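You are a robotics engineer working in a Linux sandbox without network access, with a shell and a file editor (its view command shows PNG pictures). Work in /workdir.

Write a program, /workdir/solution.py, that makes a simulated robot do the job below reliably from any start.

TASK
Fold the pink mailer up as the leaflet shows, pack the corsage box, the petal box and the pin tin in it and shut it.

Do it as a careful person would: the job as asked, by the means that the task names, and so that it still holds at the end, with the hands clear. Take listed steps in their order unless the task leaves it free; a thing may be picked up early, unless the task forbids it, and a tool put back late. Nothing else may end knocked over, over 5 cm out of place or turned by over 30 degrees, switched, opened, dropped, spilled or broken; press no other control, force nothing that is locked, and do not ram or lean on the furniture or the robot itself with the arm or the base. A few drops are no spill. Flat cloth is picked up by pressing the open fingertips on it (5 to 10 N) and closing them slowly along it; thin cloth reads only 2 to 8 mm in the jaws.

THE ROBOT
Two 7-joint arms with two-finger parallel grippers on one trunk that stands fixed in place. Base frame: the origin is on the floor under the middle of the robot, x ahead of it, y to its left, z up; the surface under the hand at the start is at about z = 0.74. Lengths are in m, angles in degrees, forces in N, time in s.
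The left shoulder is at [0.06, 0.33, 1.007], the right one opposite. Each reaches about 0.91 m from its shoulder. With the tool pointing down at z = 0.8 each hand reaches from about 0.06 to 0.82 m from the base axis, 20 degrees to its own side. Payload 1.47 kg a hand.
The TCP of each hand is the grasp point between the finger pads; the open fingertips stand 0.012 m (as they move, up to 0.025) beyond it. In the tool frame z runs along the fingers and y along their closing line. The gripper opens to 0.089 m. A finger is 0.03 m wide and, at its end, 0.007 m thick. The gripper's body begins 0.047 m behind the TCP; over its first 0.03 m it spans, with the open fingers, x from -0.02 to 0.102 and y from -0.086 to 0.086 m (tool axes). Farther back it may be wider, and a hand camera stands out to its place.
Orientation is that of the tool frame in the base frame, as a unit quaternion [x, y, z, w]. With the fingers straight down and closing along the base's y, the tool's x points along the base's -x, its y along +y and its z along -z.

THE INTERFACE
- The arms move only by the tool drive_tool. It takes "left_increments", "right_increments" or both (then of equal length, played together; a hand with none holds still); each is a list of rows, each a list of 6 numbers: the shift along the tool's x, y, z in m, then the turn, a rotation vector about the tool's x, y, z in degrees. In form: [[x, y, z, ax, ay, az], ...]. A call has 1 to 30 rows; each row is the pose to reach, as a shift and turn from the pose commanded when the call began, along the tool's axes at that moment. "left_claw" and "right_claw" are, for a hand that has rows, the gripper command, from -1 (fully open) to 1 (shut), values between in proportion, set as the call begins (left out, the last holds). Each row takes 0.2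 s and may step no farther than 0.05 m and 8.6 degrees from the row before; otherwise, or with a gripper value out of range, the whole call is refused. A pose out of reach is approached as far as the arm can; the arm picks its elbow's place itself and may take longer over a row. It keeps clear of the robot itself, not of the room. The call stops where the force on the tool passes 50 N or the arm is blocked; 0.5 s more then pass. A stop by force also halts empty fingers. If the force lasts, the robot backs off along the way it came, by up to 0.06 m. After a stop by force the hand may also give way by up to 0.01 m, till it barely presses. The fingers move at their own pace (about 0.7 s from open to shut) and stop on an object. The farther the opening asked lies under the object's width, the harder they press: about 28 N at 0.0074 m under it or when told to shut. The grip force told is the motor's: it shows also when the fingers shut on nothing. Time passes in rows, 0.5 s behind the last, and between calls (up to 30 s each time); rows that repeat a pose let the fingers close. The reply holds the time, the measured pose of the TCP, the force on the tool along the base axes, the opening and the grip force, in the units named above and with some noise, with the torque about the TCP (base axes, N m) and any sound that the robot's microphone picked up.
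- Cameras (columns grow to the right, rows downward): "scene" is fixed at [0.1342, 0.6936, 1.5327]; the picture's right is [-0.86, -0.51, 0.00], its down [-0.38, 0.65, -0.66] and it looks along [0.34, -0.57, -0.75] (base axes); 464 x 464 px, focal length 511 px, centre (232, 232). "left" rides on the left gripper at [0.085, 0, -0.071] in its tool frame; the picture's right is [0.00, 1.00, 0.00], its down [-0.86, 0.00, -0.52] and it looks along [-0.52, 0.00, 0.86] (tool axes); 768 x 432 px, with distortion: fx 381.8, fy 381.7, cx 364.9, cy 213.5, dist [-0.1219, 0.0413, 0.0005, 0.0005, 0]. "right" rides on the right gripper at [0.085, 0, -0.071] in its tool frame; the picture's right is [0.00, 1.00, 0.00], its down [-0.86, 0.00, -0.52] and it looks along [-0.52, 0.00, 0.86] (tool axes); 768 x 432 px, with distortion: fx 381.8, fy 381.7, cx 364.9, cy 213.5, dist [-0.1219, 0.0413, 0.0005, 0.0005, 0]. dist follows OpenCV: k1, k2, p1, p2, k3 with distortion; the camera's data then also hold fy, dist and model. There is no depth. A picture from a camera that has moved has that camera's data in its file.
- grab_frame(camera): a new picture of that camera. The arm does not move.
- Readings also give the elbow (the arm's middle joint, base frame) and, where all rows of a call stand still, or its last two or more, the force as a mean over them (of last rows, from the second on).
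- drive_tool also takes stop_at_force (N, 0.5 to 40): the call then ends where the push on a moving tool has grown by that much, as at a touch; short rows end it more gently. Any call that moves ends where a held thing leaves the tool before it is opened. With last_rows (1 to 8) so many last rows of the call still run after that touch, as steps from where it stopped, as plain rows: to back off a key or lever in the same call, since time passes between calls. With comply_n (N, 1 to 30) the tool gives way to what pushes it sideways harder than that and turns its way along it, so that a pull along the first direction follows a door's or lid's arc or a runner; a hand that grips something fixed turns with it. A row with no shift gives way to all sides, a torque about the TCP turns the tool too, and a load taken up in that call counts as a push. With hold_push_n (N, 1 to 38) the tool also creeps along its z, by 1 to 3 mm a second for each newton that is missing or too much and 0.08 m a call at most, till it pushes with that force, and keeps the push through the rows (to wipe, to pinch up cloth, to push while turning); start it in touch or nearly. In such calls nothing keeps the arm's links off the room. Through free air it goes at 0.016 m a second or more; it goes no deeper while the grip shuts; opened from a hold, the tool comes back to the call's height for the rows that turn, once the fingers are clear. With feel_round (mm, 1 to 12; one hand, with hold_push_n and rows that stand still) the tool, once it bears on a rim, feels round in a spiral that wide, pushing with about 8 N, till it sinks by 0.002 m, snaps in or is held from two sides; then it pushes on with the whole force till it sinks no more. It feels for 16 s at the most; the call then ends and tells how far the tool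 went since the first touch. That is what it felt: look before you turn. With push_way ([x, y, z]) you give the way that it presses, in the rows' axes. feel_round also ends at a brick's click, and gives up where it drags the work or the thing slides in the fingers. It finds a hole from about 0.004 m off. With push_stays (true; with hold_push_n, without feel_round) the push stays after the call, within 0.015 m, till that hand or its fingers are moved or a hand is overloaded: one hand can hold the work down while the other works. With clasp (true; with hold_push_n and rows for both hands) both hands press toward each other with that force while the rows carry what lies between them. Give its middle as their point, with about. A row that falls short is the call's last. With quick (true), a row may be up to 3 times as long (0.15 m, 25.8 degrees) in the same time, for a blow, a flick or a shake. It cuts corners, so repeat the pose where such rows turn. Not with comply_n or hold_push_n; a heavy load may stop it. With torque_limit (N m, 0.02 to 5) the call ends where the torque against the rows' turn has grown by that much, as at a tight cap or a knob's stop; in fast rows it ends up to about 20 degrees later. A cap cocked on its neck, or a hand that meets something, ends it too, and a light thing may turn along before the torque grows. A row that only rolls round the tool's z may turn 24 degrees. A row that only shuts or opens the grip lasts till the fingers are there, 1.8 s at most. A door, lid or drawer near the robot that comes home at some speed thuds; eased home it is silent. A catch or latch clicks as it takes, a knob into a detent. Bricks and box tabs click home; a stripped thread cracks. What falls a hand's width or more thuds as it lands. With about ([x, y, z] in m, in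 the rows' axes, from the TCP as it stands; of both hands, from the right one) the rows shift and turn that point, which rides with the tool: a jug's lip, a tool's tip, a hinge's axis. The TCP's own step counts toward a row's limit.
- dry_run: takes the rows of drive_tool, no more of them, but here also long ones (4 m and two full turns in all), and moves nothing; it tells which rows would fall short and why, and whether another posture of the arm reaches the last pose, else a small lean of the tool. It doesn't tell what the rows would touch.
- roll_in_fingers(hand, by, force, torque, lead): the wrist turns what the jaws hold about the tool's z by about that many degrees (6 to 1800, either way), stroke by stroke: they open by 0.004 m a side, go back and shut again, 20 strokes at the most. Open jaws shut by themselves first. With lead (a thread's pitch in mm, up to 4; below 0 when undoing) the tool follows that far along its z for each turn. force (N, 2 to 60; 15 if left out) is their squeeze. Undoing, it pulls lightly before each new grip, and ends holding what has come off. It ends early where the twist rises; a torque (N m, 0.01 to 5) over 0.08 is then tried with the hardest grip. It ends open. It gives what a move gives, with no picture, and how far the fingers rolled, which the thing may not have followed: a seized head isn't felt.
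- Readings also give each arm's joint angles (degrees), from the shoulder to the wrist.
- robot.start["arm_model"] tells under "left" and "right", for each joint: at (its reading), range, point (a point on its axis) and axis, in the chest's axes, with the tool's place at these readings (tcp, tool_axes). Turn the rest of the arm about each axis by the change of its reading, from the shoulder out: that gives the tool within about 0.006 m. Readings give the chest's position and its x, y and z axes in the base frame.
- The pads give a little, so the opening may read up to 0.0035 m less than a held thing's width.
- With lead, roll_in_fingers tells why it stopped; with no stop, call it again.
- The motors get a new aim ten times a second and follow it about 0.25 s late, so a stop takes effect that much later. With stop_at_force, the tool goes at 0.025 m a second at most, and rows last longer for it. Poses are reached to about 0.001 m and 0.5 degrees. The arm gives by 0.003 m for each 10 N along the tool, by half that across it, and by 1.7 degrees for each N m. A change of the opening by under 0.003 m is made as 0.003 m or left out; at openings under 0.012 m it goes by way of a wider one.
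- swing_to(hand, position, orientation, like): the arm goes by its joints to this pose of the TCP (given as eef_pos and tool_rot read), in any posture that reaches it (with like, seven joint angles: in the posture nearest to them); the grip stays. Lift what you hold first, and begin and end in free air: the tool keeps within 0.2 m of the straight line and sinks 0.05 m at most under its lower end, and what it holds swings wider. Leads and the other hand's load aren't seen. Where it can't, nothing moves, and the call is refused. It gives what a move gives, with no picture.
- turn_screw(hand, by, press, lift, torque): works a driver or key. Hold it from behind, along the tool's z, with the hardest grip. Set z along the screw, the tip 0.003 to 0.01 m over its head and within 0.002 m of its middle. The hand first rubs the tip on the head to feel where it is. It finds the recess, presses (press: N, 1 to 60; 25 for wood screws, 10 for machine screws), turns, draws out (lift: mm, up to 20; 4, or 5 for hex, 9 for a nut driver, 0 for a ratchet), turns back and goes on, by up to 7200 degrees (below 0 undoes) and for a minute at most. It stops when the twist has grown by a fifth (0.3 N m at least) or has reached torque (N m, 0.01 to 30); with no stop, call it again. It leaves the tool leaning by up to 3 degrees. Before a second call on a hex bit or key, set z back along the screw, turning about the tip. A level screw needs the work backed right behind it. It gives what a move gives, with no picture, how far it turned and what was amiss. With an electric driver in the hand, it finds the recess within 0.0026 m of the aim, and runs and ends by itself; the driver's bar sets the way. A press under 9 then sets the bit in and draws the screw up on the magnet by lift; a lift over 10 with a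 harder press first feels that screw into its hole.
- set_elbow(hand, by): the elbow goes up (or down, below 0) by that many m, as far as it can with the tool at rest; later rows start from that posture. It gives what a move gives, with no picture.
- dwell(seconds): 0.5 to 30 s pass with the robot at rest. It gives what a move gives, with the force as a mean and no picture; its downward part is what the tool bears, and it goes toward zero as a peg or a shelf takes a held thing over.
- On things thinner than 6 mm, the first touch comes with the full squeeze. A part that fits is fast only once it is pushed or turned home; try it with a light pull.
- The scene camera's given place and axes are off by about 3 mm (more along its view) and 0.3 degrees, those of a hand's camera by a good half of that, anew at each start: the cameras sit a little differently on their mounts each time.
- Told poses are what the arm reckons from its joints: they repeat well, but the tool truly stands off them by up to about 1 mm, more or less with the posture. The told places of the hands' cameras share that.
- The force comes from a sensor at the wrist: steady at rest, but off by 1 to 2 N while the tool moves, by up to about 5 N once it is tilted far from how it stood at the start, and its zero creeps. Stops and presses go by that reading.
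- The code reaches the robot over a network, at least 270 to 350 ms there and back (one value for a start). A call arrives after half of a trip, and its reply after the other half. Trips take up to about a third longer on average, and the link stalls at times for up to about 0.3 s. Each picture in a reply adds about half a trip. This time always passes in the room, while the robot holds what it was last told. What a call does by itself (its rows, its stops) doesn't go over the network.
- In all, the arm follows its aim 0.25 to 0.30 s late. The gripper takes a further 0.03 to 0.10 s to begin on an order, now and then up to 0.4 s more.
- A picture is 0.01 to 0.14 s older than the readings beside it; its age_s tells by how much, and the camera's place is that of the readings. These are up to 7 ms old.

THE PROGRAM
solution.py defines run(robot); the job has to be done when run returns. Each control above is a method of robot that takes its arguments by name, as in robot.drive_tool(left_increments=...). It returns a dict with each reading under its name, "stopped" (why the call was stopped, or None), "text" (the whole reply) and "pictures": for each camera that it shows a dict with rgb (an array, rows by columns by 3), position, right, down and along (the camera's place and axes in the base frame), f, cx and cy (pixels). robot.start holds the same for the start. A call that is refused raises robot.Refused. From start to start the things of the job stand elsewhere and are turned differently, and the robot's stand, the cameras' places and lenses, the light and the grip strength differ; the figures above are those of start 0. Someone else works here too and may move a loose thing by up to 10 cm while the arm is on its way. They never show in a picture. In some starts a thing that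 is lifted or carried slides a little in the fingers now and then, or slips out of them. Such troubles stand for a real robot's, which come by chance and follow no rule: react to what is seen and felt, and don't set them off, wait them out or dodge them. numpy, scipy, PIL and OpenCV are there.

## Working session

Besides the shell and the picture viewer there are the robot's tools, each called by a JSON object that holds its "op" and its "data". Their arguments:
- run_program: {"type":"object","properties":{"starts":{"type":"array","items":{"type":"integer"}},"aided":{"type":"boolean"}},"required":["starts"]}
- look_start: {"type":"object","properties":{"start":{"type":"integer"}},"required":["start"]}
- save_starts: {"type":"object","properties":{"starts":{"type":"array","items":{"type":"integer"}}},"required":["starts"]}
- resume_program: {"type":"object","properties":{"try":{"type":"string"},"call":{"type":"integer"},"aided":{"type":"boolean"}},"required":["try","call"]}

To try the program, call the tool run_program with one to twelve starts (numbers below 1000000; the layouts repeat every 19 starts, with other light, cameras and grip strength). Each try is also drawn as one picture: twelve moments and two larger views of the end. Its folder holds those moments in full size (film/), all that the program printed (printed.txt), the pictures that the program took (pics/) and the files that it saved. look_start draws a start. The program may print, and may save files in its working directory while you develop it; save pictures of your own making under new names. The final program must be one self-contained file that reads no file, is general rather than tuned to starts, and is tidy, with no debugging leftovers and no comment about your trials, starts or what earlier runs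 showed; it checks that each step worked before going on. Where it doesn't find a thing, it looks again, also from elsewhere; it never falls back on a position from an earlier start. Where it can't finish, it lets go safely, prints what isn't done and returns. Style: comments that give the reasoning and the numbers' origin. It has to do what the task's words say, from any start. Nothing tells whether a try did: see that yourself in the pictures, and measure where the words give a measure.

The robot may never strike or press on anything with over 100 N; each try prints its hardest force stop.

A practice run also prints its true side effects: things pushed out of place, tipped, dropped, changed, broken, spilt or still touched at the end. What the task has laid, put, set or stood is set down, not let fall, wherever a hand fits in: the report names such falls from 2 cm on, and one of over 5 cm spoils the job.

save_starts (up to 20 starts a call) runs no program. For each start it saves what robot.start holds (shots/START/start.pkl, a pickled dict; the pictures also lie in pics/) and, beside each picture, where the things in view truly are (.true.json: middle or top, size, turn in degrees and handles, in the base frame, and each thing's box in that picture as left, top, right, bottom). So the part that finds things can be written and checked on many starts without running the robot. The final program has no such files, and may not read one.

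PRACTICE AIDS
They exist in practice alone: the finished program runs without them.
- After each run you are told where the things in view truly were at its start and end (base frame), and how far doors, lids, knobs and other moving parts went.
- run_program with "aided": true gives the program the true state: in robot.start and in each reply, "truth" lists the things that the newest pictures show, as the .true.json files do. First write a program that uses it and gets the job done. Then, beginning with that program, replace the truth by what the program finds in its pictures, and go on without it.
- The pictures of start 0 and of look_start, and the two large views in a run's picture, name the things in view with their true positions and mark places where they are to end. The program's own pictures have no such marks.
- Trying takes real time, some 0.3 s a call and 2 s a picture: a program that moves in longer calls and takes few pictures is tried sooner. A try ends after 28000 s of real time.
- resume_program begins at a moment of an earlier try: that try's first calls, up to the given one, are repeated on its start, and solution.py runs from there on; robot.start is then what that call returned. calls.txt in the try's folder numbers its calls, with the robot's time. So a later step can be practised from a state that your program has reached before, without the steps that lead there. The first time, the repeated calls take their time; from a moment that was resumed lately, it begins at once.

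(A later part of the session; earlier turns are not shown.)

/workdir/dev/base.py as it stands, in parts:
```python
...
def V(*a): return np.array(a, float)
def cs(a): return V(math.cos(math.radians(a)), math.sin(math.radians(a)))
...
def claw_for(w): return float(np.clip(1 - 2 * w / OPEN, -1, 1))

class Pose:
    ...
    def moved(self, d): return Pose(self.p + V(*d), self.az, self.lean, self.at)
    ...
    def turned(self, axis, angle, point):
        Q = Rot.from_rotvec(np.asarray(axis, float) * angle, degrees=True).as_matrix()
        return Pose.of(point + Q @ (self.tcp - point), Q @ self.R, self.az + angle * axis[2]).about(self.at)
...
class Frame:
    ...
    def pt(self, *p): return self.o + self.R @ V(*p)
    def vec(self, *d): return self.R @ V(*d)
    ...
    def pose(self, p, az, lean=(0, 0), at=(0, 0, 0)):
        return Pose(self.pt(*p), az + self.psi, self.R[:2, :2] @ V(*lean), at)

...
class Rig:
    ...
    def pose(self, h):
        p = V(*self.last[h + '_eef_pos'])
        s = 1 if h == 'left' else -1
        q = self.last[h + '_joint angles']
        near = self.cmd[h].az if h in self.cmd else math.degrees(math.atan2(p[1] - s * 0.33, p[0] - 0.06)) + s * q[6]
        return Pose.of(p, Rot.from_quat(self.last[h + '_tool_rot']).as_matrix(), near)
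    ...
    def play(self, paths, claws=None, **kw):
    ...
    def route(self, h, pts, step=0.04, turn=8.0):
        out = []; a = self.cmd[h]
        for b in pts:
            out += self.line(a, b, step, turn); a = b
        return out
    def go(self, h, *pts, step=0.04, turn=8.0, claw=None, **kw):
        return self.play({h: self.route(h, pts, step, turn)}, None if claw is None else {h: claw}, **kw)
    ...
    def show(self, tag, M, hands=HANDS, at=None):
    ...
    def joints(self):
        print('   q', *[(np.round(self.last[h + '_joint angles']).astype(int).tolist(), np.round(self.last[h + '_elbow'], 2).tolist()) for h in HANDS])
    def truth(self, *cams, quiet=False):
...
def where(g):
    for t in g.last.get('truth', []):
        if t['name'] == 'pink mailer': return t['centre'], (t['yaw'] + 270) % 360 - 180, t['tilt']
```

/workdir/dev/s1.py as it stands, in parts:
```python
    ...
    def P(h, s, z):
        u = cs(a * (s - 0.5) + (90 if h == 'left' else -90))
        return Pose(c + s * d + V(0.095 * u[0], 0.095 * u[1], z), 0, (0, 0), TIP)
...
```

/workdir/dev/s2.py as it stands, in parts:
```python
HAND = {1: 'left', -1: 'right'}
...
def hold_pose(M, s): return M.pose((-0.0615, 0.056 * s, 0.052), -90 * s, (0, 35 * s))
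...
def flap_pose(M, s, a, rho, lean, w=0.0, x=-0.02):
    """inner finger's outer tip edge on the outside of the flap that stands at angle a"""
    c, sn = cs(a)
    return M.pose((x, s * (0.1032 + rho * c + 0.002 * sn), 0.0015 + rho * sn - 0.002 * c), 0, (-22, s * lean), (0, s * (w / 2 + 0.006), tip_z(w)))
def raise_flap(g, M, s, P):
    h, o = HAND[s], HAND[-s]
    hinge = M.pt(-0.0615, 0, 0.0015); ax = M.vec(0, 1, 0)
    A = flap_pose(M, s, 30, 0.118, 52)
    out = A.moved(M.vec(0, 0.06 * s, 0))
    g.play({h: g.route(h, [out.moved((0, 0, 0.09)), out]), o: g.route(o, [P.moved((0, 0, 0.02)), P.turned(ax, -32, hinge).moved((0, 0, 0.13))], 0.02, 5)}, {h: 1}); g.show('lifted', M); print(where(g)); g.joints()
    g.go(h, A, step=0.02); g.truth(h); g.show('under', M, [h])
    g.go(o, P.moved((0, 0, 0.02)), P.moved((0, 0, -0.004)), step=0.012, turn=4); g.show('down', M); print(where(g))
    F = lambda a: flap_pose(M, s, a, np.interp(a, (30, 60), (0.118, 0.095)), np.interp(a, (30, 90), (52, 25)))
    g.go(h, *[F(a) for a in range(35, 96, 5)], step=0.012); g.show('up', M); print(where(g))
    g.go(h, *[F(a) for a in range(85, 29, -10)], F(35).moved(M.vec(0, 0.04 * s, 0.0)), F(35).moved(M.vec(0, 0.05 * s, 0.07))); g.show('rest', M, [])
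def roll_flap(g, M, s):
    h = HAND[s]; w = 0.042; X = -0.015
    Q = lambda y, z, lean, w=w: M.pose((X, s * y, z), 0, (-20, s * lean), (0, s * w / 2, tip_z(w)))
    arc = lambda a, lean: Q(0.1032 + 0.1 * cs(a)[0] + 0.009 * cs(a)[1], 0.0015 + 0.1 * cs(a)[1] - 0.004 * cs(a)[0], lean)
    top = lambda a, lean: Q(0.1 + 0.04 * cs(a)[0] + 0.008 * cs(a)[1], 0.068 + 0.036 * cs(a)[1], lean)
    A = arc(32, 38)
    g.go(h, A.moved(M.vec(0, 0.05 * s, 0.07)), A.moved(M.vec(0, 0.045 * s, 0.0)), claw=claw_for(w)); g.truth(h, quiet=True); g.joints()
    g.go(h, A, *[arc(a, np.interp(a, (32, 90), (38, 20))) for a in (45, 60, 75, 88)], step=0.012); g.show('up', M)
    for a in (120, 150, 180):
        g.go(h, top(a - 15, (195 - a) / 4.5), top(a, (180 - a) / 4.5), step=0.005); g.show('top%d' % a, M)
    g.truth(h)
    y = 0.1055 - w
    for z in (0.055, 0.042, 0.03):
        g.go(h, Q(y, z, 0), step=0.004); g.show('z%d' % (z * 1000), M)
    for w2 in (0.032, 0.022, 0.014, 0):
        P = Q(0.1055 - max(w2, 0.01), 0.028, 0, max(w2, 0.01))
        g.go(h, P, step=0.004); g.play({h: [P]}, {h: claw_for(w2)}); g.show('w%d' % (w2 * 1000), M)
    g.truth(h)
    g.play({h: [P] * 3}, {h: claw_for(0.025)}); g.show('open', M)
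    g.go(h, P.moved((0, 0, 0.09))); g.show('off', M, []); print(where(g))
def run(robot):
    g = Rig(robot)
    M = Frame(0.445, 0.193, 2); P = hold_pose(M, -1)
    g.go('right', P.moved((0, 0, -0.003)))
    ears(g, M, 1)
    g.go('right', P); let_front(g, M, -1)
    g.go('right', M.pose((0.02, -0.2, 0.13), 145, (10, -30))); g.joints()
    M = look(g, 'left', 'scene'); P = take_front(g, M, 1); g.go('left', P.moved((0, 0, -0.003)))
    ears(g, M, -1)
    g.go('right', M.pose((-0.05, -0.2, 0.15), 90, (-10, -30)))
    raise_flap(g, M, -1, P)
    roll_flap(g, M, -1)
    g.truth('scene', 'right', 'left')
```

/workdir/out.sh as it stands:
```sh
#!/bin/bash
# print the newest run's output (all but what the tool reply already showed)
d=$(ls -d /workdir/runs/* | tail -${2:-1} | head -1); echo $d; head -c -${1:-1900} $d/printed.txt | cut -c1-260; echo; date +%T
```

{"op": "resume_program", "data": {"try": "022_start0", "call": 61, "aided": true}}

```text
start 0: the program ran to its end; ended at 255 s after 65 calls; force stops 0; side effects: mailer front is still touched; picture: runs/023_start0/film.png
truly, at the start (base frame, m): pink mailer middle [0.419, 0.2, 0.741], turned -79.0 degrees; corsage box middle [0.517, -0.177, 0.756], turned -90.0 degrees; pink mailer inside top [0.423, 0.201, 0.743], turned -79.0 degrees; petal box middle [0.432, -0.177, 0.755], turned -90.0 degrees; pin tin middle [0.347, -0.177, 0.754], turned -90.0 degrees; order board middle [0.432, -0.177, 0.743], turned -90.0 degrees; pink mailer front wall middle [0.328, 0.183, 0.741], turned to 0.0 degrees (shut 90.0, open 0.0); pink mailer back wall middle [0.511, 0.217, 0.741], turned to -0.0 degrees (shut 90.0, open 0.0); pink mailer left outer wall middle [0.394, 0.333, 0.741], turned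 to 0.0 degrees (shut 90.0, open 0.0); pink mailer left front ear middle [0.306, 0.309, 0.741], turned to -0.0 degrees (shut 90.0, open 0.0); pink mailer right outer wall middle [0.444, 0.067, 0.741], turned to 0.0 degrees (shut 90.0, open 0.0); pink mailer left back ear middle [0.486, 0.342, 0.741], turned to 0.0 degrees (shut 90.0, open 0.0); pink mailer left wall top middle [0.388, 0.367, 0.741], turned to 0.0 degrees (shut 90.0, open 0.0); pink mailer right front ear middle [0.352, 0.058, 0.741], turned to -0.0 degrees (shut 90.0, open 0.0); pink mailer right back ear middle [0.533, 0.092, 0.741], turned to 0.0 degrees (shut 90.0, open 0.0); pink mailer right wall top middle [0.45, 0.033, 0.741], turned to 0.0 degrees (shut 90.0, open 0.0)
truly, at the end (base frame, m): pink mailer middle [0.504, 0.191, 0.759], turned -91.0 degrees; corsage box middle [0.517, -0.177, 0.756], turned -90.0 degrees; pink mailer inside top [0.507, 0.191, 0.762], turned -91.0 degrees; petal box middle [0.432, -0.177, 0.755], turned -90.0 degrees; pin tin middle [0.347, -0.177, 0.754], turned -90.0 degrees; pink mailer left front ear middle [0.433, 0.296, 0.78], turned to 82.8 degrees (shut 90.0, open 0.0); pink mailer front wall middle [0.417, 0.193, 0.757], turned to 44.6 degrees (shut 90.0, open 0.0); pink mailer right front ear middle [0.429, 0.09, 0.78], turned to 85.7 degrees (shut 90.0, open 0.0); pink mailer right back ear middle [0.534, 0.085, 0.807], turned to 79.2 degrees (shut 90.0, open 0.0); pink mailer right outer wall middle [0.501, 0.056, 0.759], turned to 0.3 degrees (shut 90.0, open 0.0); pink mailer left outer wall middle [0.506, 0.326, 0.759], turned to 0.2 degrees (shut 90.0, open 0.0); pink mailer right wall top middle [0.5, 0.021, 0.76], turned to -0.5 degrees (shut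 90.0, open 0.0); pink mailer left back ear middle [0.537, 0.294, 0.807], turned to 82.6 degrees (shut 90.0, open 0.0); pink mailer left wall top middle [0.507, 0.361, 0.759], turned to 0.1 degrees (shut 90.0, open 0.0); pink mailer right lid wing middle [0.598, 0.074, 0.888], turned to 0.6 degrees (shut 90.0, open 0.0); pink mailer right inner wall middle [0.5, -0.013, 0.759], turned to -0.4 degrees (shut 90.0, open 0.0)
truly, parts that move: pink mailer front wall turns from 90 (shut) to 0 (open) degrees: 0 at the start, 0 to 90.1 on the way, 44.6 at the end; pink mailer back wall turns from 90 (shut) to 0 (open) degrees: -0 at the start, -0 to 85.6 on the way, 73.2 at the end; pink mailer left outer wall turns from 90 (shut) to 0 (open) degrees: 0 at the start, 0 to 0.6 on the way, 0.2 at the end; pink mailer left front ear turns from 90 (shut) to 0 (open) degrees: -0 at the start, -36 to 161.4 on the way, 82.8 at the end; pink mailer right outer wall turns from 90 (shut) to 0 (open) degrees: 0 at the start, 0 to 0.5 on the way, 0.3 at the end; pink mailer left back ear turns from 90 (shut) to 0 (open) degrees: 0 at the start, -36.9 to 160 on the way, 82.6 at the end; pink mailer left wall top turns from 90 (shut) to 0 (open) degrees: 0 at the start, 0 to 0.1 on the way, 0.1 at the end; pink mailer right front ear turns from 90 (shut) to 0 (open) degrees: -0 at the start, -36 to 164.6 on the way, 85.7 at the end
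RWT=-0.5
top180     t=232.7 | l p=[-61.5  56.2  48.1] e=[0.  0.2 0.1] F=[-0.4 -0.3  2. ] w=0.0 | r p=[-15.2 -60.4  67.7] e=[-0.2 -0.4 -0.3] F=[ 0.1  0.2 -0.1] w=42.1 | BW=73.1 FW=45.0 LBE=82.7 LFE=82.8 RBE=79.3 RFE=86.7 RIW=-0.4 ROW=0.5 RWT=-0.5
   T ([0.505, 0.19, 0.76], -94.0, 17) BW=73 FW=45 LBE=83 LFE=83 RBE=79 RFE=86 ROW=0 RWT=-0
z55        t=235.0 | l p=[-61.5  56.2  48.1] e=[0.  0.2 0.1] F=[-0.4  0.2  2.1] w=0.0 | r p=[-14.5 -63.9  54.5] e=[ 0.5 -0.4 -0.5] F=[0.1 0.1 0.2] w=42.1 | BW=73.1 FW=45.0 LBE=82.7 LFE=82.8 RBE=79.3 RFE=85.7 RIW=-0.4 ROW=0.5 RWT=-0.5
z42        t=236.7 | l p=[-61.5  56.2  48.1] e=[0.  0.2 0.1] F=[-0.3  0.1  2.2] w=0.0 | r p=[-14.7 -63.3  41.7] e=[ 0.3  0.2 -0.3] F=[0.  0.1 0.2] w=42.1 | BW=73.1 FW=45.0 LBE=82.7 LFE=82.8 RBE=79.3 RFE=85.7 RIW=-0.4 ROW=0.5 RWT=-0.5
z30        t=238.4 | l p=[-61.5  56.2  48.1] e=[0.  0.2 0.1] F=[-0.5  0.2  1.8] w=0.0 | r p=[-14.5 -64.   29.5] e=[ 0.5 -0.5 -0.5] F=[0.1 0.1 0.2] w=42.1 | BW=73.1 FW=45.0 LBE=82.7 LFE=82.8 RBE=79.3 RFE=85.7 RIW=-0.4 ROW=0.5 RWT=-0.5
w32        t=241.2 | l p=[-61.5  56.2  48.1] e=[0.  0.2 0.1] F=[-0.4  0.2  2.1] w=0.0 | r p=[-14.7 -73.5  28.3] e=[0.3 0.  0.3] F=[ 0.1 -0.   0.1] w=32.0 | BW=73.1 FW=45.0 LBE=82.7 LFE=82.8 RBE=79.3 RFE=85.7 RIW=-0.4 ROW=0.5 RWT=-0.5
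w22        t=243.9 | l p=[-61.5  56.2  48.1] e=[0.  0.2 0.1] F=[-0.5  0.2  2. ] w=0.0 | r p=[-14.4 -83.6  27.6] e=[ 0.6 -0.1 -0.4] F=[-0.3  0.2  0.4] w=22.1 | BW=73.1 FW=45.0 LBE=82.7 LFE=82.8 RBE=79.3 RFE=85.7 RIW=-0.4 ROW=0.5 RWT=-0.5
w14        t=246.7 | l p=[-61.5  56.2  48.1] e=[0.  0.2 0.1] F=[-0.4  0.4  1.9] w=0.0 | r p=[-14.4 -91.3  28.1] e=[0.6 0.2 0.1] F=[0.1 0.1 0.1] w=14.0 | BW=73.1 FW=45.0 LBE=82.7 LFE=82.8 RBE=79.3 RFE=85.7 RIW=-0.4 ROW=0.5 RWT=-0.5
w0         t=249.2 | l p=[-63.9  54.2  47.9] e=[-2.4 -1.8 -0.1] F=[-4.  -1.8  3.1] w=0.0 | r p=[-12.2 -96.4  28. ] e=[ 2.8 -0.9 -0. ] F=[3.  2.3 0.3] w=3.2 | BW=73.2 FW=44.5 LBE=82.6 LFE=82.8 RBE=79.2 RFE=90.9 RIW=-0.4 RWT=-0.5
   T ([0.501, 0.191, 0.759], -90.0, 17) BW=73 FW=44 LBE=83 LFE=83 RBE=79 RFE=91 RWT=-0
open       t=251.5 | l p=[-61.3  56.3  48.1] e=[0.2 0.3 0.1] F=[-0.1  0.6  1.8] w=0.0 | r p=[-14.5 -95.8  27.5] e=[ 0.5 -0.3 -0.5] F=[0.3 0.2 0. ] w=24.8 | BW=73.2 FW=44.6 LBE=82.6 LFE=82.8 RBE=79.2 RFE=85.7 RIW=-0.4 RWT=-0.5
off        t=253.0 | FW=44.6 LBE=82.6 LFE=82.8 RBE=79.2 RFE=85.7 RIW=-0.4 RLW=0.6 RWT=-0.5
([0.504, 0.191, 0.759], -1.0, 16)
   T ([0.504, 0.191, 0.759], -91.0, 16) BW=73 FW=45 LBE=83 LFE=83 RBE=79 RFE=86 RLW=1 RWT=-0
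```

```bash
cd /workdir && ./out.sh
```

```text
/workdir/runs/023_start0
   q ([116, -89, -102, 81, -35, 86, -134], [0.23, 0.57, 1.0]) ([-101, -29, 151, 120, 86, 33, -112], [0.12, -0.16, 1.24])
in         t=135.2 | l p=[ 86.  131.   19.2] e=[0.4 0.3 0.2] F=[-1.2  0.8  0.6] w=0.0 | BW=82.9 FW=90.0 LBE=-11.5 LLW=6.8 LOW=0.5 lid=-32.3 RBE=-34.5 RFE=-35.9 RLW=0.7
a172       t=140.0 | l p=[40.2 66.2 19. ] e=[-0.2 -0.3 -0. ] F=[-0.7  0.2  0.7] w=0.0 | BW=80.0 FW=90.0 LBE=160.0 LLW=6.8 LOW=0.5 lid=-32.3 RBE=-33.9 RFE=-35.9 RLW=0.7
     rest 83.1 ([0.446, 0.193, 0.742], 2.0, 0)
   q ([56, -60, -58, 172, -69, 56, -87], [-0.04, 0.56, 1.18]) ([-101, -29, 151, 120, 88, 33, -113], [0.12, -0.16, 1.24])
in         t=149.9 | l p=[-100.9   99.9   18.6] e=[ 0.6  0.6 -0.4] F=[ 0.4 -0.4  0.7] w=0.0 | BW=80.0 FW=89.9 LBE=83.0 LFE=-36.0 LLW=6.7 LOW=0.4 lid=-32.4 RBE=-31.2 RFE=-35.9 RLW=0.7
a164       t=155.4 | l p=[-34.7  69.6  19.3] e=[ 0.4 -0.4  0.3] F=[0.  1.3 0. ] w=0.0 | BW=80.0 FW=89.9 LBE=83.0 LFE=161.4 LLW=6.7 LOW=0.4 lid=-32.7 RBE=-30.8 RFE=-35.9 RLW=0.7
     rest 83.3 ([0.445, 0.193, 0.742], 2.0, 0)
   q ([67, -63, -77, 149, -48, 58, -115], [0.01, 0.59, 1.15]) ([-116, -21, 140, 116, 55, 60, -156], [0.15, -0.22, 1.27])
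   T ([0.445, 0.193, 0.742], -88.0, 0) BW=80 FW=87 LBE=83 LFE=83 LLW=7 RBE=-31 RFE=-36 RLW=1
take       t=172.4 | l p=[-61.7  56.   51.5] e=[-0.2 -0.  -0.5] F=[-0.6  0.1  1.1] w=2.8 | BW=79.8 FW=89.8 LBE=82.9 LFE=83.2 RBE=-30.8 RLW=0.7
   q ([80, -50, -99, 157, -35, 29, -73], [0.07, 0.57, 1.19]) ([-142, -61, 150, 73, 80, 84, -164], [0.3, -0.18, 1.11])
in         t=178.4 | r p=[  85.7 -130.5   18.1] e=[ 0.1  0.3 -0.9] F=[0.3 0.3 0.2] w=0.0 | BW=79.9 FW=89.7 LBE=82.9 LFE=83.2 RBE=-6.8 RLW=0.7
a172       t=183.6 | r p=[ 40.  -66.1  19. ] e=[-0.4  0.4  0. ] F=[-0.8 -0.5  0.3] w=0.0 | BW=75.4 FW=89.6 LBE=82.9 LFE=83.2 lid=-33.2 RBE=154.4 RFE=-35.9 RLW=0.7
     rest 83.3 ([0.447, 0.193, 0.742], 2.0, 0)
   q ([80, -50, -99, 157, -35, 29, -73], [0.07, 0.57, 1.19]) ([-46, -55, 98, 123, 57, 52, -124], [-0.07, -0.12, 1.17])
in         t=192.4 | r p=[-101.7  -99.    18.3] e=[-0.3  0.3 -0.7] F=[-0.1 -0.3  0.1] w=0.0 | BW=73.7 FW=89.6 LBE=82.9 LFE=83.2 RBE=79.6 RFE=-35.9
a164       t=197.9 | r p=[-34.5 -70.1  18.8] e=[ 0.6 -0.1 -0.2] F=[ 0.7 -0.4  0.4] w=0.0 | BW=73.7 FW=89.6 LBE=82.9 LFE=83.2 RBE=79.5 RFE=164.6
     rest 86.0 ([0.447, 0.193, 0.742], 2.0, 0)
stopped: stopped in row 13 (left hand): the held thing left the tool; the commanded pose is now the measured one
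lifted     t=207.4 | l p=[-88.   56.7 174.2] e=[0. 0. 0.] F=[0.3 0.4 1.8] w=0.0 | r p=[ -20.3 -266.2  132.6] e=[0. 0. 0.] F=[ 0.2 -0.2  0. ] w=0.0 | FW=67.8 LBE=82.7 LFE=82.9 RBE=79.3 RFE=85.6 RIW=-0.5 ROW=0.5 RWT=-0.5
([0.468, 0.196, 0.741], -1.0, 0)
   q ([36, -71, -68, 179, -45, 29, -79], [-0.13, 0.53, 1.12]) ([-47, -17, 64, 154, 105, 55, -68], [0.05, -0.25, 1.29])
   T ([0.468, 0.196, 0.741], -91.0, 0) FW=68 LBE=83 LFE=83 RBE=79 RFE=86 RIW=-0 RLW=1 ROW=0 RWT=-0
under      t=209.3 | r p=[ -19.3 -206.5   58.2] e=[ 0.7 -0.1 -0.6] F=[ 0.1 -0.   0.3] w=0.0 | FW=67.8 LBE=82.7 LFE=82.9 RBE=79.3 RFE=85.6 RIW=-0.5 RLW=0.6 ROW=0.5 RWT=-0.5
down       t=213.3 | l p=[-61.   56.5  47.9] e=[ 0.5  0.5 -0.1] F=[0.3 0.5 1.9] w=0.0 | r p=[ -19.8 -206.6   58.6] e=[ 0.2 -0.2 -0.2] F=[-0.1  0.   0.2] w=0.0 | FW=44.6 LBE=82.7 LFE=82.9 RBE=79.3 RFE=85.6 RIW=-0.5 ROW=0.5 RWT=-0.5
([0.504, 0.191, 0.76], -4.0, 17)
up         t=216.8 | l p=[-61.5  56.2  48.1] e=[0.  0.2 0.1] F=[-0.2  0.1  2.1] w=0.0 | r p=[-19.9 -97.   96. ] e=[ 0.1 -0.1 -0.3] F=[ 0.1 -0.2  0.1] w=0.0 | FW=44.7 LBE=82.7 LFE=82.9 RBE=79.3 RFE=85.6 RIW=-0.5 RLW=0.6 ROW=0.5 RWT=-0.5
([0.504, 0.191, 0.759], -4.0, 17)
rest       t=219.6 | BW=72.8 FW=44.8 LBE=82.7 LFE=82.9 RFE=85.6 RIW=-0.5 ROW=0.5 RWT=-0.5
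   q ([81, -49, -100, 158, -33, 28, -75], [0.07, 0.56, 1.19]) ([-32, 22, 62, 140, 120, 9, -97], [0.19, -0.36, 1.27])
up         t=226.1 | l p=[-61.5  56.2  48. ] e=[0.  0.2 0. ] F=[ 0.1 -0.5  1.9] w=0.0 | r p=[ -16.  -115.7  100.8] e=[-1.   0.  -0.5] F=[ 0.   0.  -0.3] w=42.1 | FW=45.0 LBE=82.7 LFE=82.9 RBE=79.3 RFE=85.6 RIW=-0.4 RLW=0.6 ROW=0.5 RWT=-0.5
top120     t=228.6 | l p=[-61.5  56.2  48.1] e=[0.  0.2 0.1] F=[-0.7 -0.3  2.3] w=0.0 | r p=[-14.6 -87.2  99.1] e=[ 0.4 -0.3 -0.1] F=[-0.2  0.1  0.2] w=42.1 | FW=45.0 LBE=82.7 LFE=82.9 RBE=79.3 RFE=85.5 RIW=-0.4 RLW=0.6 ROW=0.5 RWT=-0.5
top150     t=230.8 | l p=[-61.5  56.2  48.1] e=[0.  0.2 0.1] F=[-0.4  0.5  2.3] w=0.0 | r p=[-14.4 -70.   85.6] e=[ 0.6 -0.6 -0.4] F=[ 0.1 -0.   0.2] w=42.1 | BW=73.1 FW=45.0 LBE=82.7 LFE=82.9 RBE=79.3 RFE=85.5 RIW=-0.4 RLW=0.6 ROW=0.5 RWT=-0.5
top180     t=232.7 | l p=[-61.5  56.2  48.1] e=[0.  0.2 0.1] F=[-0.4 -0.3  2. ] w=0.0 | r p=[-15.2 -60.4  67.7] e=[-0.2 -0.4 -0.3] F=[ 0.1  0.2 -0.1] w=42.1 | BW=73.1 FW=45.0 LBE=82.7 LFE=82.8 RBE=79.3 RFE=86.7 RIW=-0.4 ROW=0.5 RWT=-0.5
   T ([0.505, 0.19, 0.76], -94.0, 17) BW=73 FW=45 LBE=83 LFE=83 RBE=79 RFE=86 ROW=0 RWT=-0
z55        t=235.0 | l p=[-61.5  56.2  48.1] e=[0.  0.2 0.1] F=[-0.4  0.2  2.1] w=0.0 | r p=[-14.5 -63.9  54.5] e=[ 0.5 -0.4 -0.5] F=[0.1 0.1 0.2] w=42.1 | BW=73.1 FW=45.0 LBE=82.7 LFE=82.8 RBE=79.3 RFE=85.7 RIW=-0.4 ROW=0.5 RWT=-0.5
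z42        t=236.7 | l p=[-61

18:05:38
```

```bash
cd /workdir
awk '$2>196 && $2<210' runs/023_start0/calls.txt; cd dev && python3 - <<'EOF'
s=open('s2.py').read()
i=s.index('def raise_flap'); j=s.index('def roll_flap')
s=s[:i]+'''def raise_flap(g, M, s, P, far_flat):
    h, o = HAND[s], HAND[-s]
    pivot, roll = (0.225, 11) if far_flat else (0.104, 13.5)
    R = lambda k: P.turned(M.vec(1, 0, 0), s * roll * k, M.pt(0, -s * pivot, 0))
    A = flap_pose(M, s, 20, 0.118, 52)
    out = A.moved(M.vec(0, 0.045 * s, 0.004))
    g.play({h: g.route(h, [out.moved((0, 0, 0.09)), out]), o: [R(k / 8) for k in range(9)]}, {h: 1}); g.show('lifted', M); print(where(g)); g.joints()
    g.go(h, A, step=0.02); T = g.truth(h); g.show('under', M, [h])
    F = lambda a: flap_pose(M, s, a, np.interp(a, (20, 60), (0.118, 0.095)), np.interp(a, (30, 90), (52, 25)))
    g.play({h: [F(20 + 2 * k) for k in range(1, 9)], o: [R(k / 8) for k in range(7, -1, -1)] + [P.moved((0, 0, -0.004))]}); g.show('down', M); print(where(g))
    g.go(h, *[F(a) for a in range(40, 96, 5)], step=0.012); g.show('up', M); print(where(g))
    g.go(h, *[F(a) for a in range(85, 29, -10)], F(35).moved(M.vec(0, 0.04 * s, 0.0)), F(35).moved(M.vec(0, 0.05 * s, 0.07))); g.show('rest', M, [])
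'''+s[j:s.index('def run(robot)')]+'''def run(robot):
    g = Rig(robot)
    M = Frame(0.447, 0.193, 2); P = hold_pose(M, 1)
    g.go('left', P)
    raise_flap(g, M, -1, P, True)
    roll_flap(g, M, -1)
    g.truth('scene', 'right', 'left')
'''
open('s2.py','w').write(s)
EOF
cd ..; cat dev/base.py dev/s1.py dev/s2.py > solution.py
```

```text
93 197.9 s drive_tool
94 200.1 s drive_tool
95 201.7 s drive_tool
96 204.0 s drive_tool
97 207.4 s drive_tool
98 209.3 s drive_tool
99 209.8 s grab_frame
```

{"op": "resume_program", "data": {"try": "023_start0", "call": 96, "aided": true}}

```text
start 0: the program ran to its end; ended at 280 s after 31 calls; force stops 0; side effects: mailer front is still touched; mailer right inner is still touched; picture: runs/024_start0/film.png
truly, at the start (base frame, m): pink mailer middle [0.419, 0.2, 0.741], turned -79.0 degrees; corsage box middle [0.517, -0.177, 0.756], turned -90.0 degrees; pink mailer inside top [0.423, 0.201, 0.743], turned -79.0 degrees; petal box middle [0.432, -0.177, 0.755], turned -90.0 degrees; pin tin middle [0.347, -0.177, 0.754], turned -90.0 degrees; order board middle [0.432, -0.177, 0.743], turned -90.0 degrees; pink mailer front wall middle [0.328, 0.183, 0.741], turned to 0.0 degrees (shut 90.0, open 0.0); pink mailer back wall middle [0.511, 0.217, 0.741], turned to -0.0 degrees (shut 90.0, open 0.0); pink mailer left outer wall middle [0.394, 0.333, 0.741], turned to 0.0 degrees (shut 90.0, open 0.0); pink mailer left front ear middle [0.306, 0.309, 0.741], turned to -0.0 degrees (shut 90.0, open 0.0); pink mailer right outer wall middle [0.444, 0.067, 0.741], turned to 0.0 degrees (shut 90.0, open 0.0); pink mailer left back ear middle [0.486, 0.342, 0.741], turned to 0.0 degrees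 (shut 90.0, open 0.0); pink mailer left wall top middle [0.388, 0.367, 0.741], turned to 0.0 degrees (shut 90.0, open 0.0); pink mailer right front ear middle [0.352, 0.058, 0.741], turned to -0.0 degrees (shut 90.0, open 0.0); pink mailer right back ear middle [0.533, 0.092, 0.741], turned to 0.0 degrees (shut 90.0, open 0.0); pink mailer right wall top middle [0.45, 0.033, 0.741], turned to 0.0 degrees (shut 90.0, open 0.0)
truly, at the end (base frame, m): pink mailer middle [0.447, 0.195, 0.742], turned -88.0 degrees; corsage box middle [0.517, -0.177, 0.756], turned -90.0 degrees; pink mailer inside top [0.451, 0.195, 0.743], turned -88.0 degrees; petal box middle [0.432, -0.177, 0.755], turned -90.0 degrees; pin tin middle [0.347, -0.177, 0.754], turned -90.0 degrees; pink mailer right inner wall middle [0.45, 0.105, 0.829], turned to 16.7 degrees (shut 90.0, open 0.0); pink mailer left front ear middle [0.41, 0.297, 0.772], turned to 83.0 degrees (shut 90.0, open 0.0); pink mailer front wall middle [0.386, 0.193, 0.773], turned to 90.3 degrees (shut 90.0, open 0.0); pink mailer right wall top middle [0.451, 0.08, 0.806], turned to 44.3 degrees (shut 90.0, open 0.0); pink mailer right front ear middle [0.417, 0.093, 0.772], turned to 88.8 degrees (shut 90.0, open 0.0); pink mailer right outer wall middle [0.451, 0.085, 0.772], turned to 77.8 degrees (shut 90.0, open 0.0); pink mailer right back ear middle [0.493, 0.095, 0.777], turned to 86.0 degrees (shut 90.0, open 0.0); pink mailer left outer wall middle [0.443, 0.33, 0.742], turned to 0.7 degrees (shut 90.0, open 0.0); pink mailer left back ear middle [0.486, 0.3, 0.777], turned to 82.7 degrees (shut 90.0, open 0.0); pink mailer left wall top middle [0.441, 0.365, 0.742], turned to 1.0 degrees (shut 90.0, open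 0.0); pink mailer back wall middle [0.516, 0.197, 0.772], turned to 76.8 degrees (shut 90.0, open 0.0)
truly, parts that move: pink mailer front wall turns from 90 (shut) to 0 (open) degrees: 0 at the start, 0 to 91.2 on the way, 90.3 at the end; pink mailer back wall turns from 90 (shut) to 0 (open) degrees: -0 at the start, -0 to 82.9 on the way, 76.8 at the end; pink mailer left outer wall turns from 90 (shut) to 0 (open) degrees: 0 at the start, 0 to 6.5 on the way, 0.7 at the end; pink mailer left front ear turns from 90 (shut) to 0 (open) degrees: -0 at the start, -36 to 161.4 on the way, 83 at the end; pink mailer right outer wall turns from 90 (shut) to 0 (open) degrees: 0 at the start, 0 to 91.8 on the way, 77.8 at the end; pink mailer left back ear turns from 90 (shut) to 0 (open) degrees: 0 at the start, -34.2 to 160 on the way, 82.7 at the end; pink mailer left wall top turns from 90 (shut) to 0 (open) degrees: 0 at the start, 0 to 2.6 on the way, 1 at the end; pink mailer right front ear turns from 90 (shut) to 0 (open) degrees: -0 at the start, -35.9 to 164.6 on the way, 88.8 at the end
w=46.0 | BW=74.8 FW=90.1 LBE=82.7 LFE=83.0 LOW=0.8 LWT=1.1 RBE=100.0 RFE=94.1 RIW=16.5 RLW=0.7 ROW=90.6 RWT=61.9
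z42        t=238.4 | l p=[-61.2  59.3  50.4] e=[0.3 3.3 2.4] F=[-3.5  9.5 16. ] w=2.8 | r p=[ -5.7 -74.1  51.5] e=[  9.3 -10.6   9.5] F=[  4.6 -21.8  20.6] w=58.4 | BW=75.2 FW=89.9 LBE=82.7 LFE=83.0 LOW=0.8 LWT=1.1 RBE=102.8 RFE=149.4 RIW=9.2 RLW=0.7 ROW=91.7 RWT=63.1
z30        t=240.2 | l p=[-61.3  59.7  50.4] e=[0.2 3.7 2.4] F=[-4.5 11.1 16.3] w=2.8 | r p=[ -1.7 -73.4  39.2] e=[13.3 -9.9  9.2] F=[ 10.8 -18.8  17.1] w=70.8 | BW=75.4 FW=90.1 LBE=82.7 LFE=83.0 LOW=0.8 LWT=1.1 RBE=102.3 RFE=154.8 RIW=25.1 RLW=0.7 ROW=91.8 RWT=60.4
w32        t=247.4 | l p=[-61.8  60.   50.5] e=[-0.3  4.   2.5] F=[-4.8 11.7 16.6] w=3.2 | r p=[ -4.9 -79.4  35.3] e=[10.1 -5.9  7.3] F=[  9.5 -12.   13.9] w=73.1 | BW=76.0 FW=91.0 LBE=82.7 LFE=83.0 LOW=0.8 LWT=1.1 RBE=101.3 RFE=121.9 RIW=28.3 RLW=0.7 ROW=91.2 RWT=61.0
w22        t=254.6 | l p=[-61.8  59.8  50.4] e=[-0.3  3.8  2.4] F=[-3.6 10.6 16.6] w=3.2 | r p=[ -7.9 -86.8  34.3] e=[ 7.1 -3.3  6.3] F=[ 6.1 -8.8 12.7] w=72.5 | BW=76.3 FW=91.1 LBE=82.7 LFE=83.0 LOW=0.8 LWT=1.0 RBE=100.9 RFE=112.7 RIW=29.0 RLW=0.7 ROW=91.0 RWT=61.5
w14        t=262.0 | l p=[-61.9  59.6  50.3] e=[-0.4  3.6  2.3] F=[-3.5  9.3 16.4] w=3.2 | r p=[ -9.8 -93.1  34.6] e=[ 5.2 -1.6  6.6] F=[ 4.2 -5.8 12.5] w=68.8 | BW=76.5 FW=90.8 LBE=82.7 LFE=83.0 LOW=0.8 LWT=1.0 RBE=100.9 RFE=112.2 RIW=28.6 RLW=0.6 ROW=91.0 RWT=62.1
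w0         t=269.1 | l p=[-62.   59.3  50.3] e=[-0.5  3.3  2.3] F=[-3.8  9.7 16.1] w=3.2 | r p=[-10.2 -96.   34.5] e=[ 4.8 -0.5  6.5] F=[ 3.2 -5.  12.5] w=67.6 | BW=76.7 FW=90.7 LBE=82.7 LFE=83.0 LOW=0.8 LWT=1.0 RBE=100.8 RFE=111.3 RIW=28.6 RLW=0.6 ROW=91.0 RWT=62.6
   T ([0.445, 0.195, 0.741], -89.0, 0) BW=77 FW=91 LBE=83 LFE=83 LOW=1 LWT=1 RBE=101 RFE=111 RIW=29 RLW=1 ROW=91 RWT=63
open       t=276.0 | l p=[-62.1  59.1  50.2] e=[-0.6  3.1  2.2] F=[-3.5  9.1 15.9] w=3.2 | r p=[-10.2 -96.2  34.4] e=[ 4.8 -0.7  6.4] F=[ 3.2 -5.7 12.3] w=67.6 | BW=76.9 FW=90.6 LBE=82.7 LFE=83.0 LOW=0.7 LWT=1.0 RBE=100.8 RFE=111.3 RIW=28.4 RLW=0.6 ROW=91.0 RWT=63.0
stopped: stopped in row 3 (right hand): the held thing left the tool; the commanded pose is now the measured one
off        t=277.9 | BW=76.8 FW=90.3 LBE=82.7 LFE=83.0 LOW=0.7 LWT=1.0 RBE=85.7 RFE=88.8 RIW=16.6 RLW=0.6 ROW=76.9 RWT=44.1
([0.447, 0.195, 0.742], 2.0, 0)
   T ([0.447, 0.195, 0.742], -88.0, 0) BW=77 FW=90 LBE=83 LFE=83 LIW=1 LOW=1 LWT=1 RBE=86 RFE=89 RIW=17 RLW=1 ROW=78 RWT=44
```

```bash
cd /workdir && ./out.sh
```

```text
/workdir/runs/024_start0
lifted     t=209.4 | l p=[-62.3  68.8  80.5] e=[-0.8 -0.2 -2.8] F=[-1.2  0.2  1.4] w=2.8 | r p=[ -19.6 -258.5   43.3] e=[ 0.4  1.3 -0.7] F=[-0.1  0.2  0.2] w=0.0 | BW=73.8 FW=83.0 LBE=82.7 LFE=83.0 LIW=2.2 LOW=6.5 LWT=2.5 RFE=85.8
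([0.446, 0.196, 0.776], 2.0, 14)
   q ([71, -62, -97, 155, -30, 39, -82], [0.02, 0.59, 1.14]) ([-43, 26, 61, 146, 114, 27, -102], [0.2, -0.4, 1.26])
   T ([0.446, 0.196, 0.776], -88.0, 14) BW=74 FW=83 LBE=83 LFE=83 LIW=2 LOW=6 LWT=3 RFE=86
under      t=211.0 | r p=[ -19.7 -214.3   39.1] e=[ 0.3  0.5 -0.9] F=[-0.2  0.   0.2] w=0.0 | BW=73.8 FW=82.9 LBE=82.7 LFE=83.0 LIW=2.2 LOW=6.5 LWT=2.6 RFE=85.8
down       t=214.2 | l p=[-62.2  55.1  50.9] e=[-0.7 -0.9  2.9] F=[-1.9 -1.4 16.2] w=3.2 | r p=[ -19.5 -191.6   63.1] e=[ 0.5  0.8 -0.7] F=[-0.1 -0.5 -0.7] w=0.0 | BW=73.9 FW=90.2 LBE=82.7 LFE=83.0 LIW=1.2 LOW=0.9 LWT=1.1 RBE=79.5 RFE=85.8 RIW=5.6 ROW=34.7 RWT
([0.447, 0.192, 0.742], 2.0, 0)
up         t=217.6 | l p=[-62.   55.3  50.7] e=[-0.5 -0.7  2.7] F=[-2.3 -1.2 17.5] w=3.2 | r p=[-19.8 -97.5  94.7] e=[ 0.2 -0.6 -1.6] F=[-0.8 -3.2  0.4] w=0.0 | BW=73.9 FW=90.3 LBE=82.7 LFE=83.0 LOW=0.9 LWT=1.1 RBE=91.0 RFE=90.1 RIW=7.4 RLW=0.7 ROW=90.4 RWT=10
([0.447, 0.193, 0.742], 2.0, 0)
rest       t=220.5 | BW=73.9 FW=90.2 LBE=82.7 LFE=83.0 LIW=1.2 LOW=0.9 LWT=1.1 RFE=86.4 RIW=1.4 ROW=42.7 RWT=1.3
   q ([81, -51, -99, 157, -35, 29, -73], [0.07, 0.57, 1.19]) ([-32, 23, 63, 139, 120, 8, -98], [0.2, -0.36, 1.27])
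up         t=226.8 | l p=[-61.9  55.5  50.6] e=[-0.4 -0.5  2.6] F=[-1.4 -1.  16.5] w=3.2 | r p=[ -14.1 -115.1  100.2] e=[ 0.9  0.6 -1.1] F=[ 0.4 -0.8 -0.2] w=42.1 | BW=73.9 FW=90.2 LBE=82.7 LFE=83.0 LOW=0.9 LWT=1.1 RBE=88.9 RFE=89.4 RIW=3.0 ROW=87.9 RWT=3.6
top120     t=229.2 | l p=[-61.9  55.6  50.6] e=[-0.4 -0.4  2.6] F=[-1.9 -0.  16.5] w=3.2 | r p=[-14.3 -86.6  99.6] e=[0.7 0.4 0.4] F=[ 1.4 -2.1  2.1] w=42.3 | BW=73.9 FW=90.2 LBE=82.7 LFE=83.0 LOW=0.8 LWT=1.1 RBE=91.7 RFE=90.1 RIW=12.7 ROW=90.4 RWT=18.4
top150     t=231.3 | l p=[-62.   55.6  50.2] e=[-0.5 -0.4  2.2] F=[-2.1 -0.  16.5] w=3.2 | r p=[-15.1 -69.1  86.1] e=[-0.1  0.3  0.1] F=[ 0.5 -1.6  2.5] w=43.2 | BW=73.9 FW=90.2 LBE=82.7 LFE=83.0 LOW=0.8 LWT=1.1 RBE=95.6 RFE=90.1 RIW=12.6 ROW=90.4 RWT=45.9
top180     t=233.8 | l p=[-62.   55.6  50.1] e=[-0.5 -0.4  2.1] F=[-1.1 -0.3 14.9] w=3.2 | r p=[-14.3 -60.2  71.8] e=[ 0.7 -0.2  3.8] F=[ 0.2 -2.9  9.3] w=43.9 | BW=74.5 FW=90.2 LBE=82.7 LFE=83.0 LOW=0.8 LWT=1.1 RBE=99.7 RFE=90.1 RIW=15.6 ROW=90.5 RWT=61.4
   T ([0.447, 0.193, 0.741], -88.0, 0) BW=74 FW=90 LBE=83 LFE=83 LOW=1 LWT=1 RBE=100 RFE=90 RIW=16 RLW=1 ROW=90 RWT=61
z55        t=236.1 | l p=[-62.   55.7  50.1] e=[-0.5 -0.3  2.1] F=[-1.6  0.2 15. ] w=3.2 | r p=[-13.6 -63.2  69.9] e=[ 1.4  0.3 14.9] F=[-2.1 -5.7 25.8] w=46.0 | BW=74.8 FW=90.1 LBE=82.7 LFE=83.0 LOW=0.8 LWT=1.1 RBE=100.0 RFE=94.1 RIW=16.5 RLW=0.7 ROW=90.6 RWT
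z42        t=238.4 | l p=[-61.2  59.3  50.4] e=[0.3 3.3 2.4] F=[-3.5  9.5 16. ] w=2.8 | r p=[ -5.7 -74.1  51.5] e=[  9.3 -10.6   9.5] F=[  4.6 -21.8  20.6] w=58.4 | BW=75.2 FW=89.9 LBE=82.7 LFE=83.0 LOW=0.8 LWT=1.1 RBE=102.8 RFE=149.4 RIW=9.2 RLW=0.7 ROW=91.7 
z30        t=240.2 | l p=[-61.3  59.7  50.4] e=[0.2 3.7 2.4] F=[-4.5 11.1 16.3] w=2.8 | r p=[ -1.7 -73.4  39.2] e=[13.3 -9.9  9.2] F=[ 10.8 -18.8  17.1] w=70.8 | BW=75.4 FW=90.1 LBE=82.7 LFE=83.0 LOW=0.8 LWT=1.1 RBE=10

18:08:29
```

```bash
cd /workdir
awk '$2>100 && $2<111' runs/020_start0/calls.txt; cat > dev/e8.py <<'EOF'
def run(robot):
    g = Rig(robot)
    M = Frame(0.405, 0.192, 2)
    hinge = M.pt(-0.0615, 0, 0.0015); ax = M.vec(0, 1, 0)
    arm = lambda l, a: M.vec(l * cs(a)[0], 0, l * cs(a)[1])
    def W(wall, lid, back=0.0, r=0.052):
        lh = hinge + arm(0.123, 0) + arm(0.063, wall)
        p = M.pose((0, 0, 0), 0, (0, 72)).moved(lh - M.o + M.vec(r, 0.092, 0))
        return p.moved(-(0.026 + back) * p.R[:, 2]).turned(ax, -lid, lh)
    def move(a, b):
        n = int(max(abs(a[0] - b[0]), abs(a[1] - b[1])) / 6) + 1
        g.play({'left': [W(*(V(*a) + (V(*b) - V(*a)) * k / n)) for k in range(1, n + 1)]}); g.show(str(b), M, ['left']); return b
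    g.cmd['left'] = g.pose('left')
    a = move((160, 85), (90, 85))
    for d in (15, 30, 42):
        a = move(a, (82, 82 + d)); g.joints()
        a = move(a, (88, 78))
        g.play({'left': [W(*a)] * 3 + [W(*a, 0.02), W(*a, 0.045)]}, {'left': claw_for(0.05)})
        g.last = robot.dwell(seconds=3); T = g.truth('left', 'right')
        a = (T['back wall']['now'], T['back wall']['now'] + T['lid']['now'])
        g.go('left', W(*a, 0.045), W(*a), step=0.015); g.play({'left': [W(*a)]}, {'left': 1})
EOF
cat dev/base.py dev/s1.py dev/e8.py > solution.py
```

```text
43 101.4 s drive_tool
44 103.0 s drive_tool
45 104.6 s drive_tool
46 106.1 s drive_tool
47 106.5 s grab_frame
48 107.1 s grab_frame
49 110.3 s drive_tool
```

{"op": "resume_program", "data": {"try": "020_start0", "call": 48, "aided": true}}

```text
start 0: the program crashed; ended at 122 s after 7 calls; force stops 0; side effects: mailer front is still touched; picture: runs/025_start0/film.png
truly, at the start (base frame, m): pink mailer middle [0.419, 0.2, 0.741], turned -79.0 degrees; corsage box middle [0.517, -0.177, 0.756], turned -90.0 degrees; pink mailer inside top [0.423, 0.201, 0.743], turned -79.0 degrees; petal box middle [0.432, -0.177, 0.755], turned -90.0 degrees; pin tin middle [0.347, -0.177, 0.754], turned -90.0 degrees; order board middle [0.432, -0.177, 0.743], turned -90.0 degrees; pink mailer front wall middle [0.328, 0.183, 0.741], turned to 0.0 degrees (shut 90.0, open 0.0); pink mailer back wall middle [0.511, 0.217, 0.741], turned to -0.0 degrees (shut 90.0, open 0.0); pink mailer left outer wall middle [0.394, 0.333, 0.741], turned to 0.0 degrees (shut 90.0, open 0.0); pink mailer left front ear middle [0.306, 0.309, 0.741], turned to -0.0 degrees (shut 90.0, open 0.0);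 pink mailer right outer wall middle [0.444, 0.067, 0.741], turned to 0.0 degrees (shut 90.0, open 0.0); pink mailer left back ear middle [0.486, 0.342, 0.741], turned to 0.0 degrees (shut 90.0, open 0.0); pink mailer left wall top middle [0.388, 0.367, 0.741], turned to 0.0 degrees (shut 90.0, open 0.0); pink mailer right front ear middle [0.352, 0.058, 0.741], turned to -0.0 degrees (shut 90.0, open 0.0); pink mailer right back ear middle [0.533, 0.092, 0.741], turned to 0.0 degrees (shut 90.0, open 0.0); pink mailer right wall top middle [0.45, 0.033, 0.741], turned to 0.0 degrees (shut 90.0, open 0.0)
truly, at the end (base frame, m): pink mailer middle [0.405, 0.193, 0.742], turned -88.0 degrees; corsage box middle [0.517, -0.177, 0.756], turned -90.0 degrees; pink mailer inside top [0.409, 0.193, 0.744], turned -88.0 degrees; petal box middle [0.432, -0.177, 0.755], turned -90.0 degrees; pin tin middle [0.347, -0.177, 0.754], turned -90.0 degrees; pink mailer left lid wing middle [0.474, 0.311, 0.865], turned to 7.2 degrees (shut 90.0, open 0.0); pink mailer front wall middle [0.343, 0.191, 0.774], turned to 90.2 degrees (shut 90.0, open 0.0); pink mailer right front ear middle [0.331, 0.068, 0.773], turned to -36.0 degrees (shut 90.0, open 0.0); pink mailer left back ear middle [0.48, 0.317, 0.771], turned to -36.9 degrees (shut 90.0, open 0.0); pink mailer right outer wall middle [0.409, 0.058, 0.743], turned to 0.1 degrees (shut 90.0, open 0.0); pink mailer left wall top middle [0.399, 0.362, 0.742], turned to -0.0 degrees (shut 90.0, open 0.0); pink mailer left outer wall middle [0.4, 0.327, 0.742], turned to 0.7 degrees (shut 90.0, open 0.0); pink mailer left inner wall middle [0.398, 0.397, 0.742], turned to -0.0 degrees (shut 90.0, open 0.0); pink mailer back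 wall middle [0.468, 0.195, 0.774], turned to 87.3 degrees (shut 90.0, open 0.0); pink mailer right wall top middle [0.411, 0.023, 0.744], turned to -0.0 degrees (shut 90.0, open 0.0); pink mailer right back ear middle [0.488, 0.074, 0.773], turned to -36.9 degrees (shut 90.0, open 0.0)
truly, parts that move: pink mailer front wall turns from 90 (shut) to 0 (open) degrees: 0 at the start, 0 to 99.4 on the way, 90.2 at the end; pink mailer back wall turns from 90 (shut) to 0 (open) degrees: -0 at the start, -0 to 162 on the way, 87.3 at the end; pink mailer left outer wall turns from 90 (shut) to 0 (open) degrees: 0 at the start, 0 to 1.7 on the way, 0.7 at the end; pink mailer left front ear turns from 90 (shut) to 0 (open) degrees: -0 at the start, -36 to -0 on the way, -36 at the end; pink mailer right outer wall turns from 90 (shut) to 0 (open) degrees: 0 at the start, -1.1 to 0.5 on the way, 0.1 at the end; pink mailer left back ear turns from 90 (shut) to 0 (open) degrees: 0 at the start, -74.2 to 0.2 on the way, -36.9 at the end; pink mailer left wall top turns from 90 (shut) to 0 (open) degrees: 0 at the start, 0 to 0 on the way, -0 at the end; pink mailer right front ear turns from 90 (shut) to 0 (open) degrees: -0 at the start, -36 to -0 on the way, -36 at the end
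(90, 85)   t=110.7 | l p=[ 58.3 113.5 114.9] e=[ 0.3 -3.2 -2.1] F=[-4.2 -1.2 21.8] w=3.2 | BW=95.3 FW=88.6 LBE=-36.9 LLW=18.5 LOW=0.8 lid=-9.5 RFE=-36.0
(82, 97)   t=112.2 | l p=[ 58.3 113.5 112.7] e=[ 2.3 -3.2 -1.8] F=[-1.2 -1.4 20.9] w=2.8 | BW=84.9 FW=88.6 LBE=-36.9 LLW=18.8 LOW=0.8 lid=13.7 RFE=-36.0
   q ([-12, 34, -23, 133, 82, 106, -174], [0.25, 0.39, 1.22]) ([-93, -28, 149, 122, 70, 27, -91], [0.1, -0.16, 1.24])
(88, 78)   t=113.9 | l p=[ 69.6 113.6 115. ] e=[ 3.  -3.1 -2. ] F=[-0.3 -1.9 20.1] w=2.8 | BW=89.8 FW=88.8 LBE=-36.9 LLW=18.6 LOW=0.8 lid=-10.4 RFE=-36.0
   T ([0.405, 0.193, 0.742], -88.0, 0) BW=87 FW=90 LBE=-37 LLW=7 LOW=1 RBE=-37 RFE=-36
Traceback (most recent call last):
  File "solution.py", line 258, in run
    a = (T['back wall']['now'], T['back wall']['now'] + T['lid']['now'])
                                                        ~^^^^^^^
KeyError: 'lid'
```

```bash
cd /workdir && ./out.sh
```

```text
/workdir/runs/025_start0

18:10:19
```

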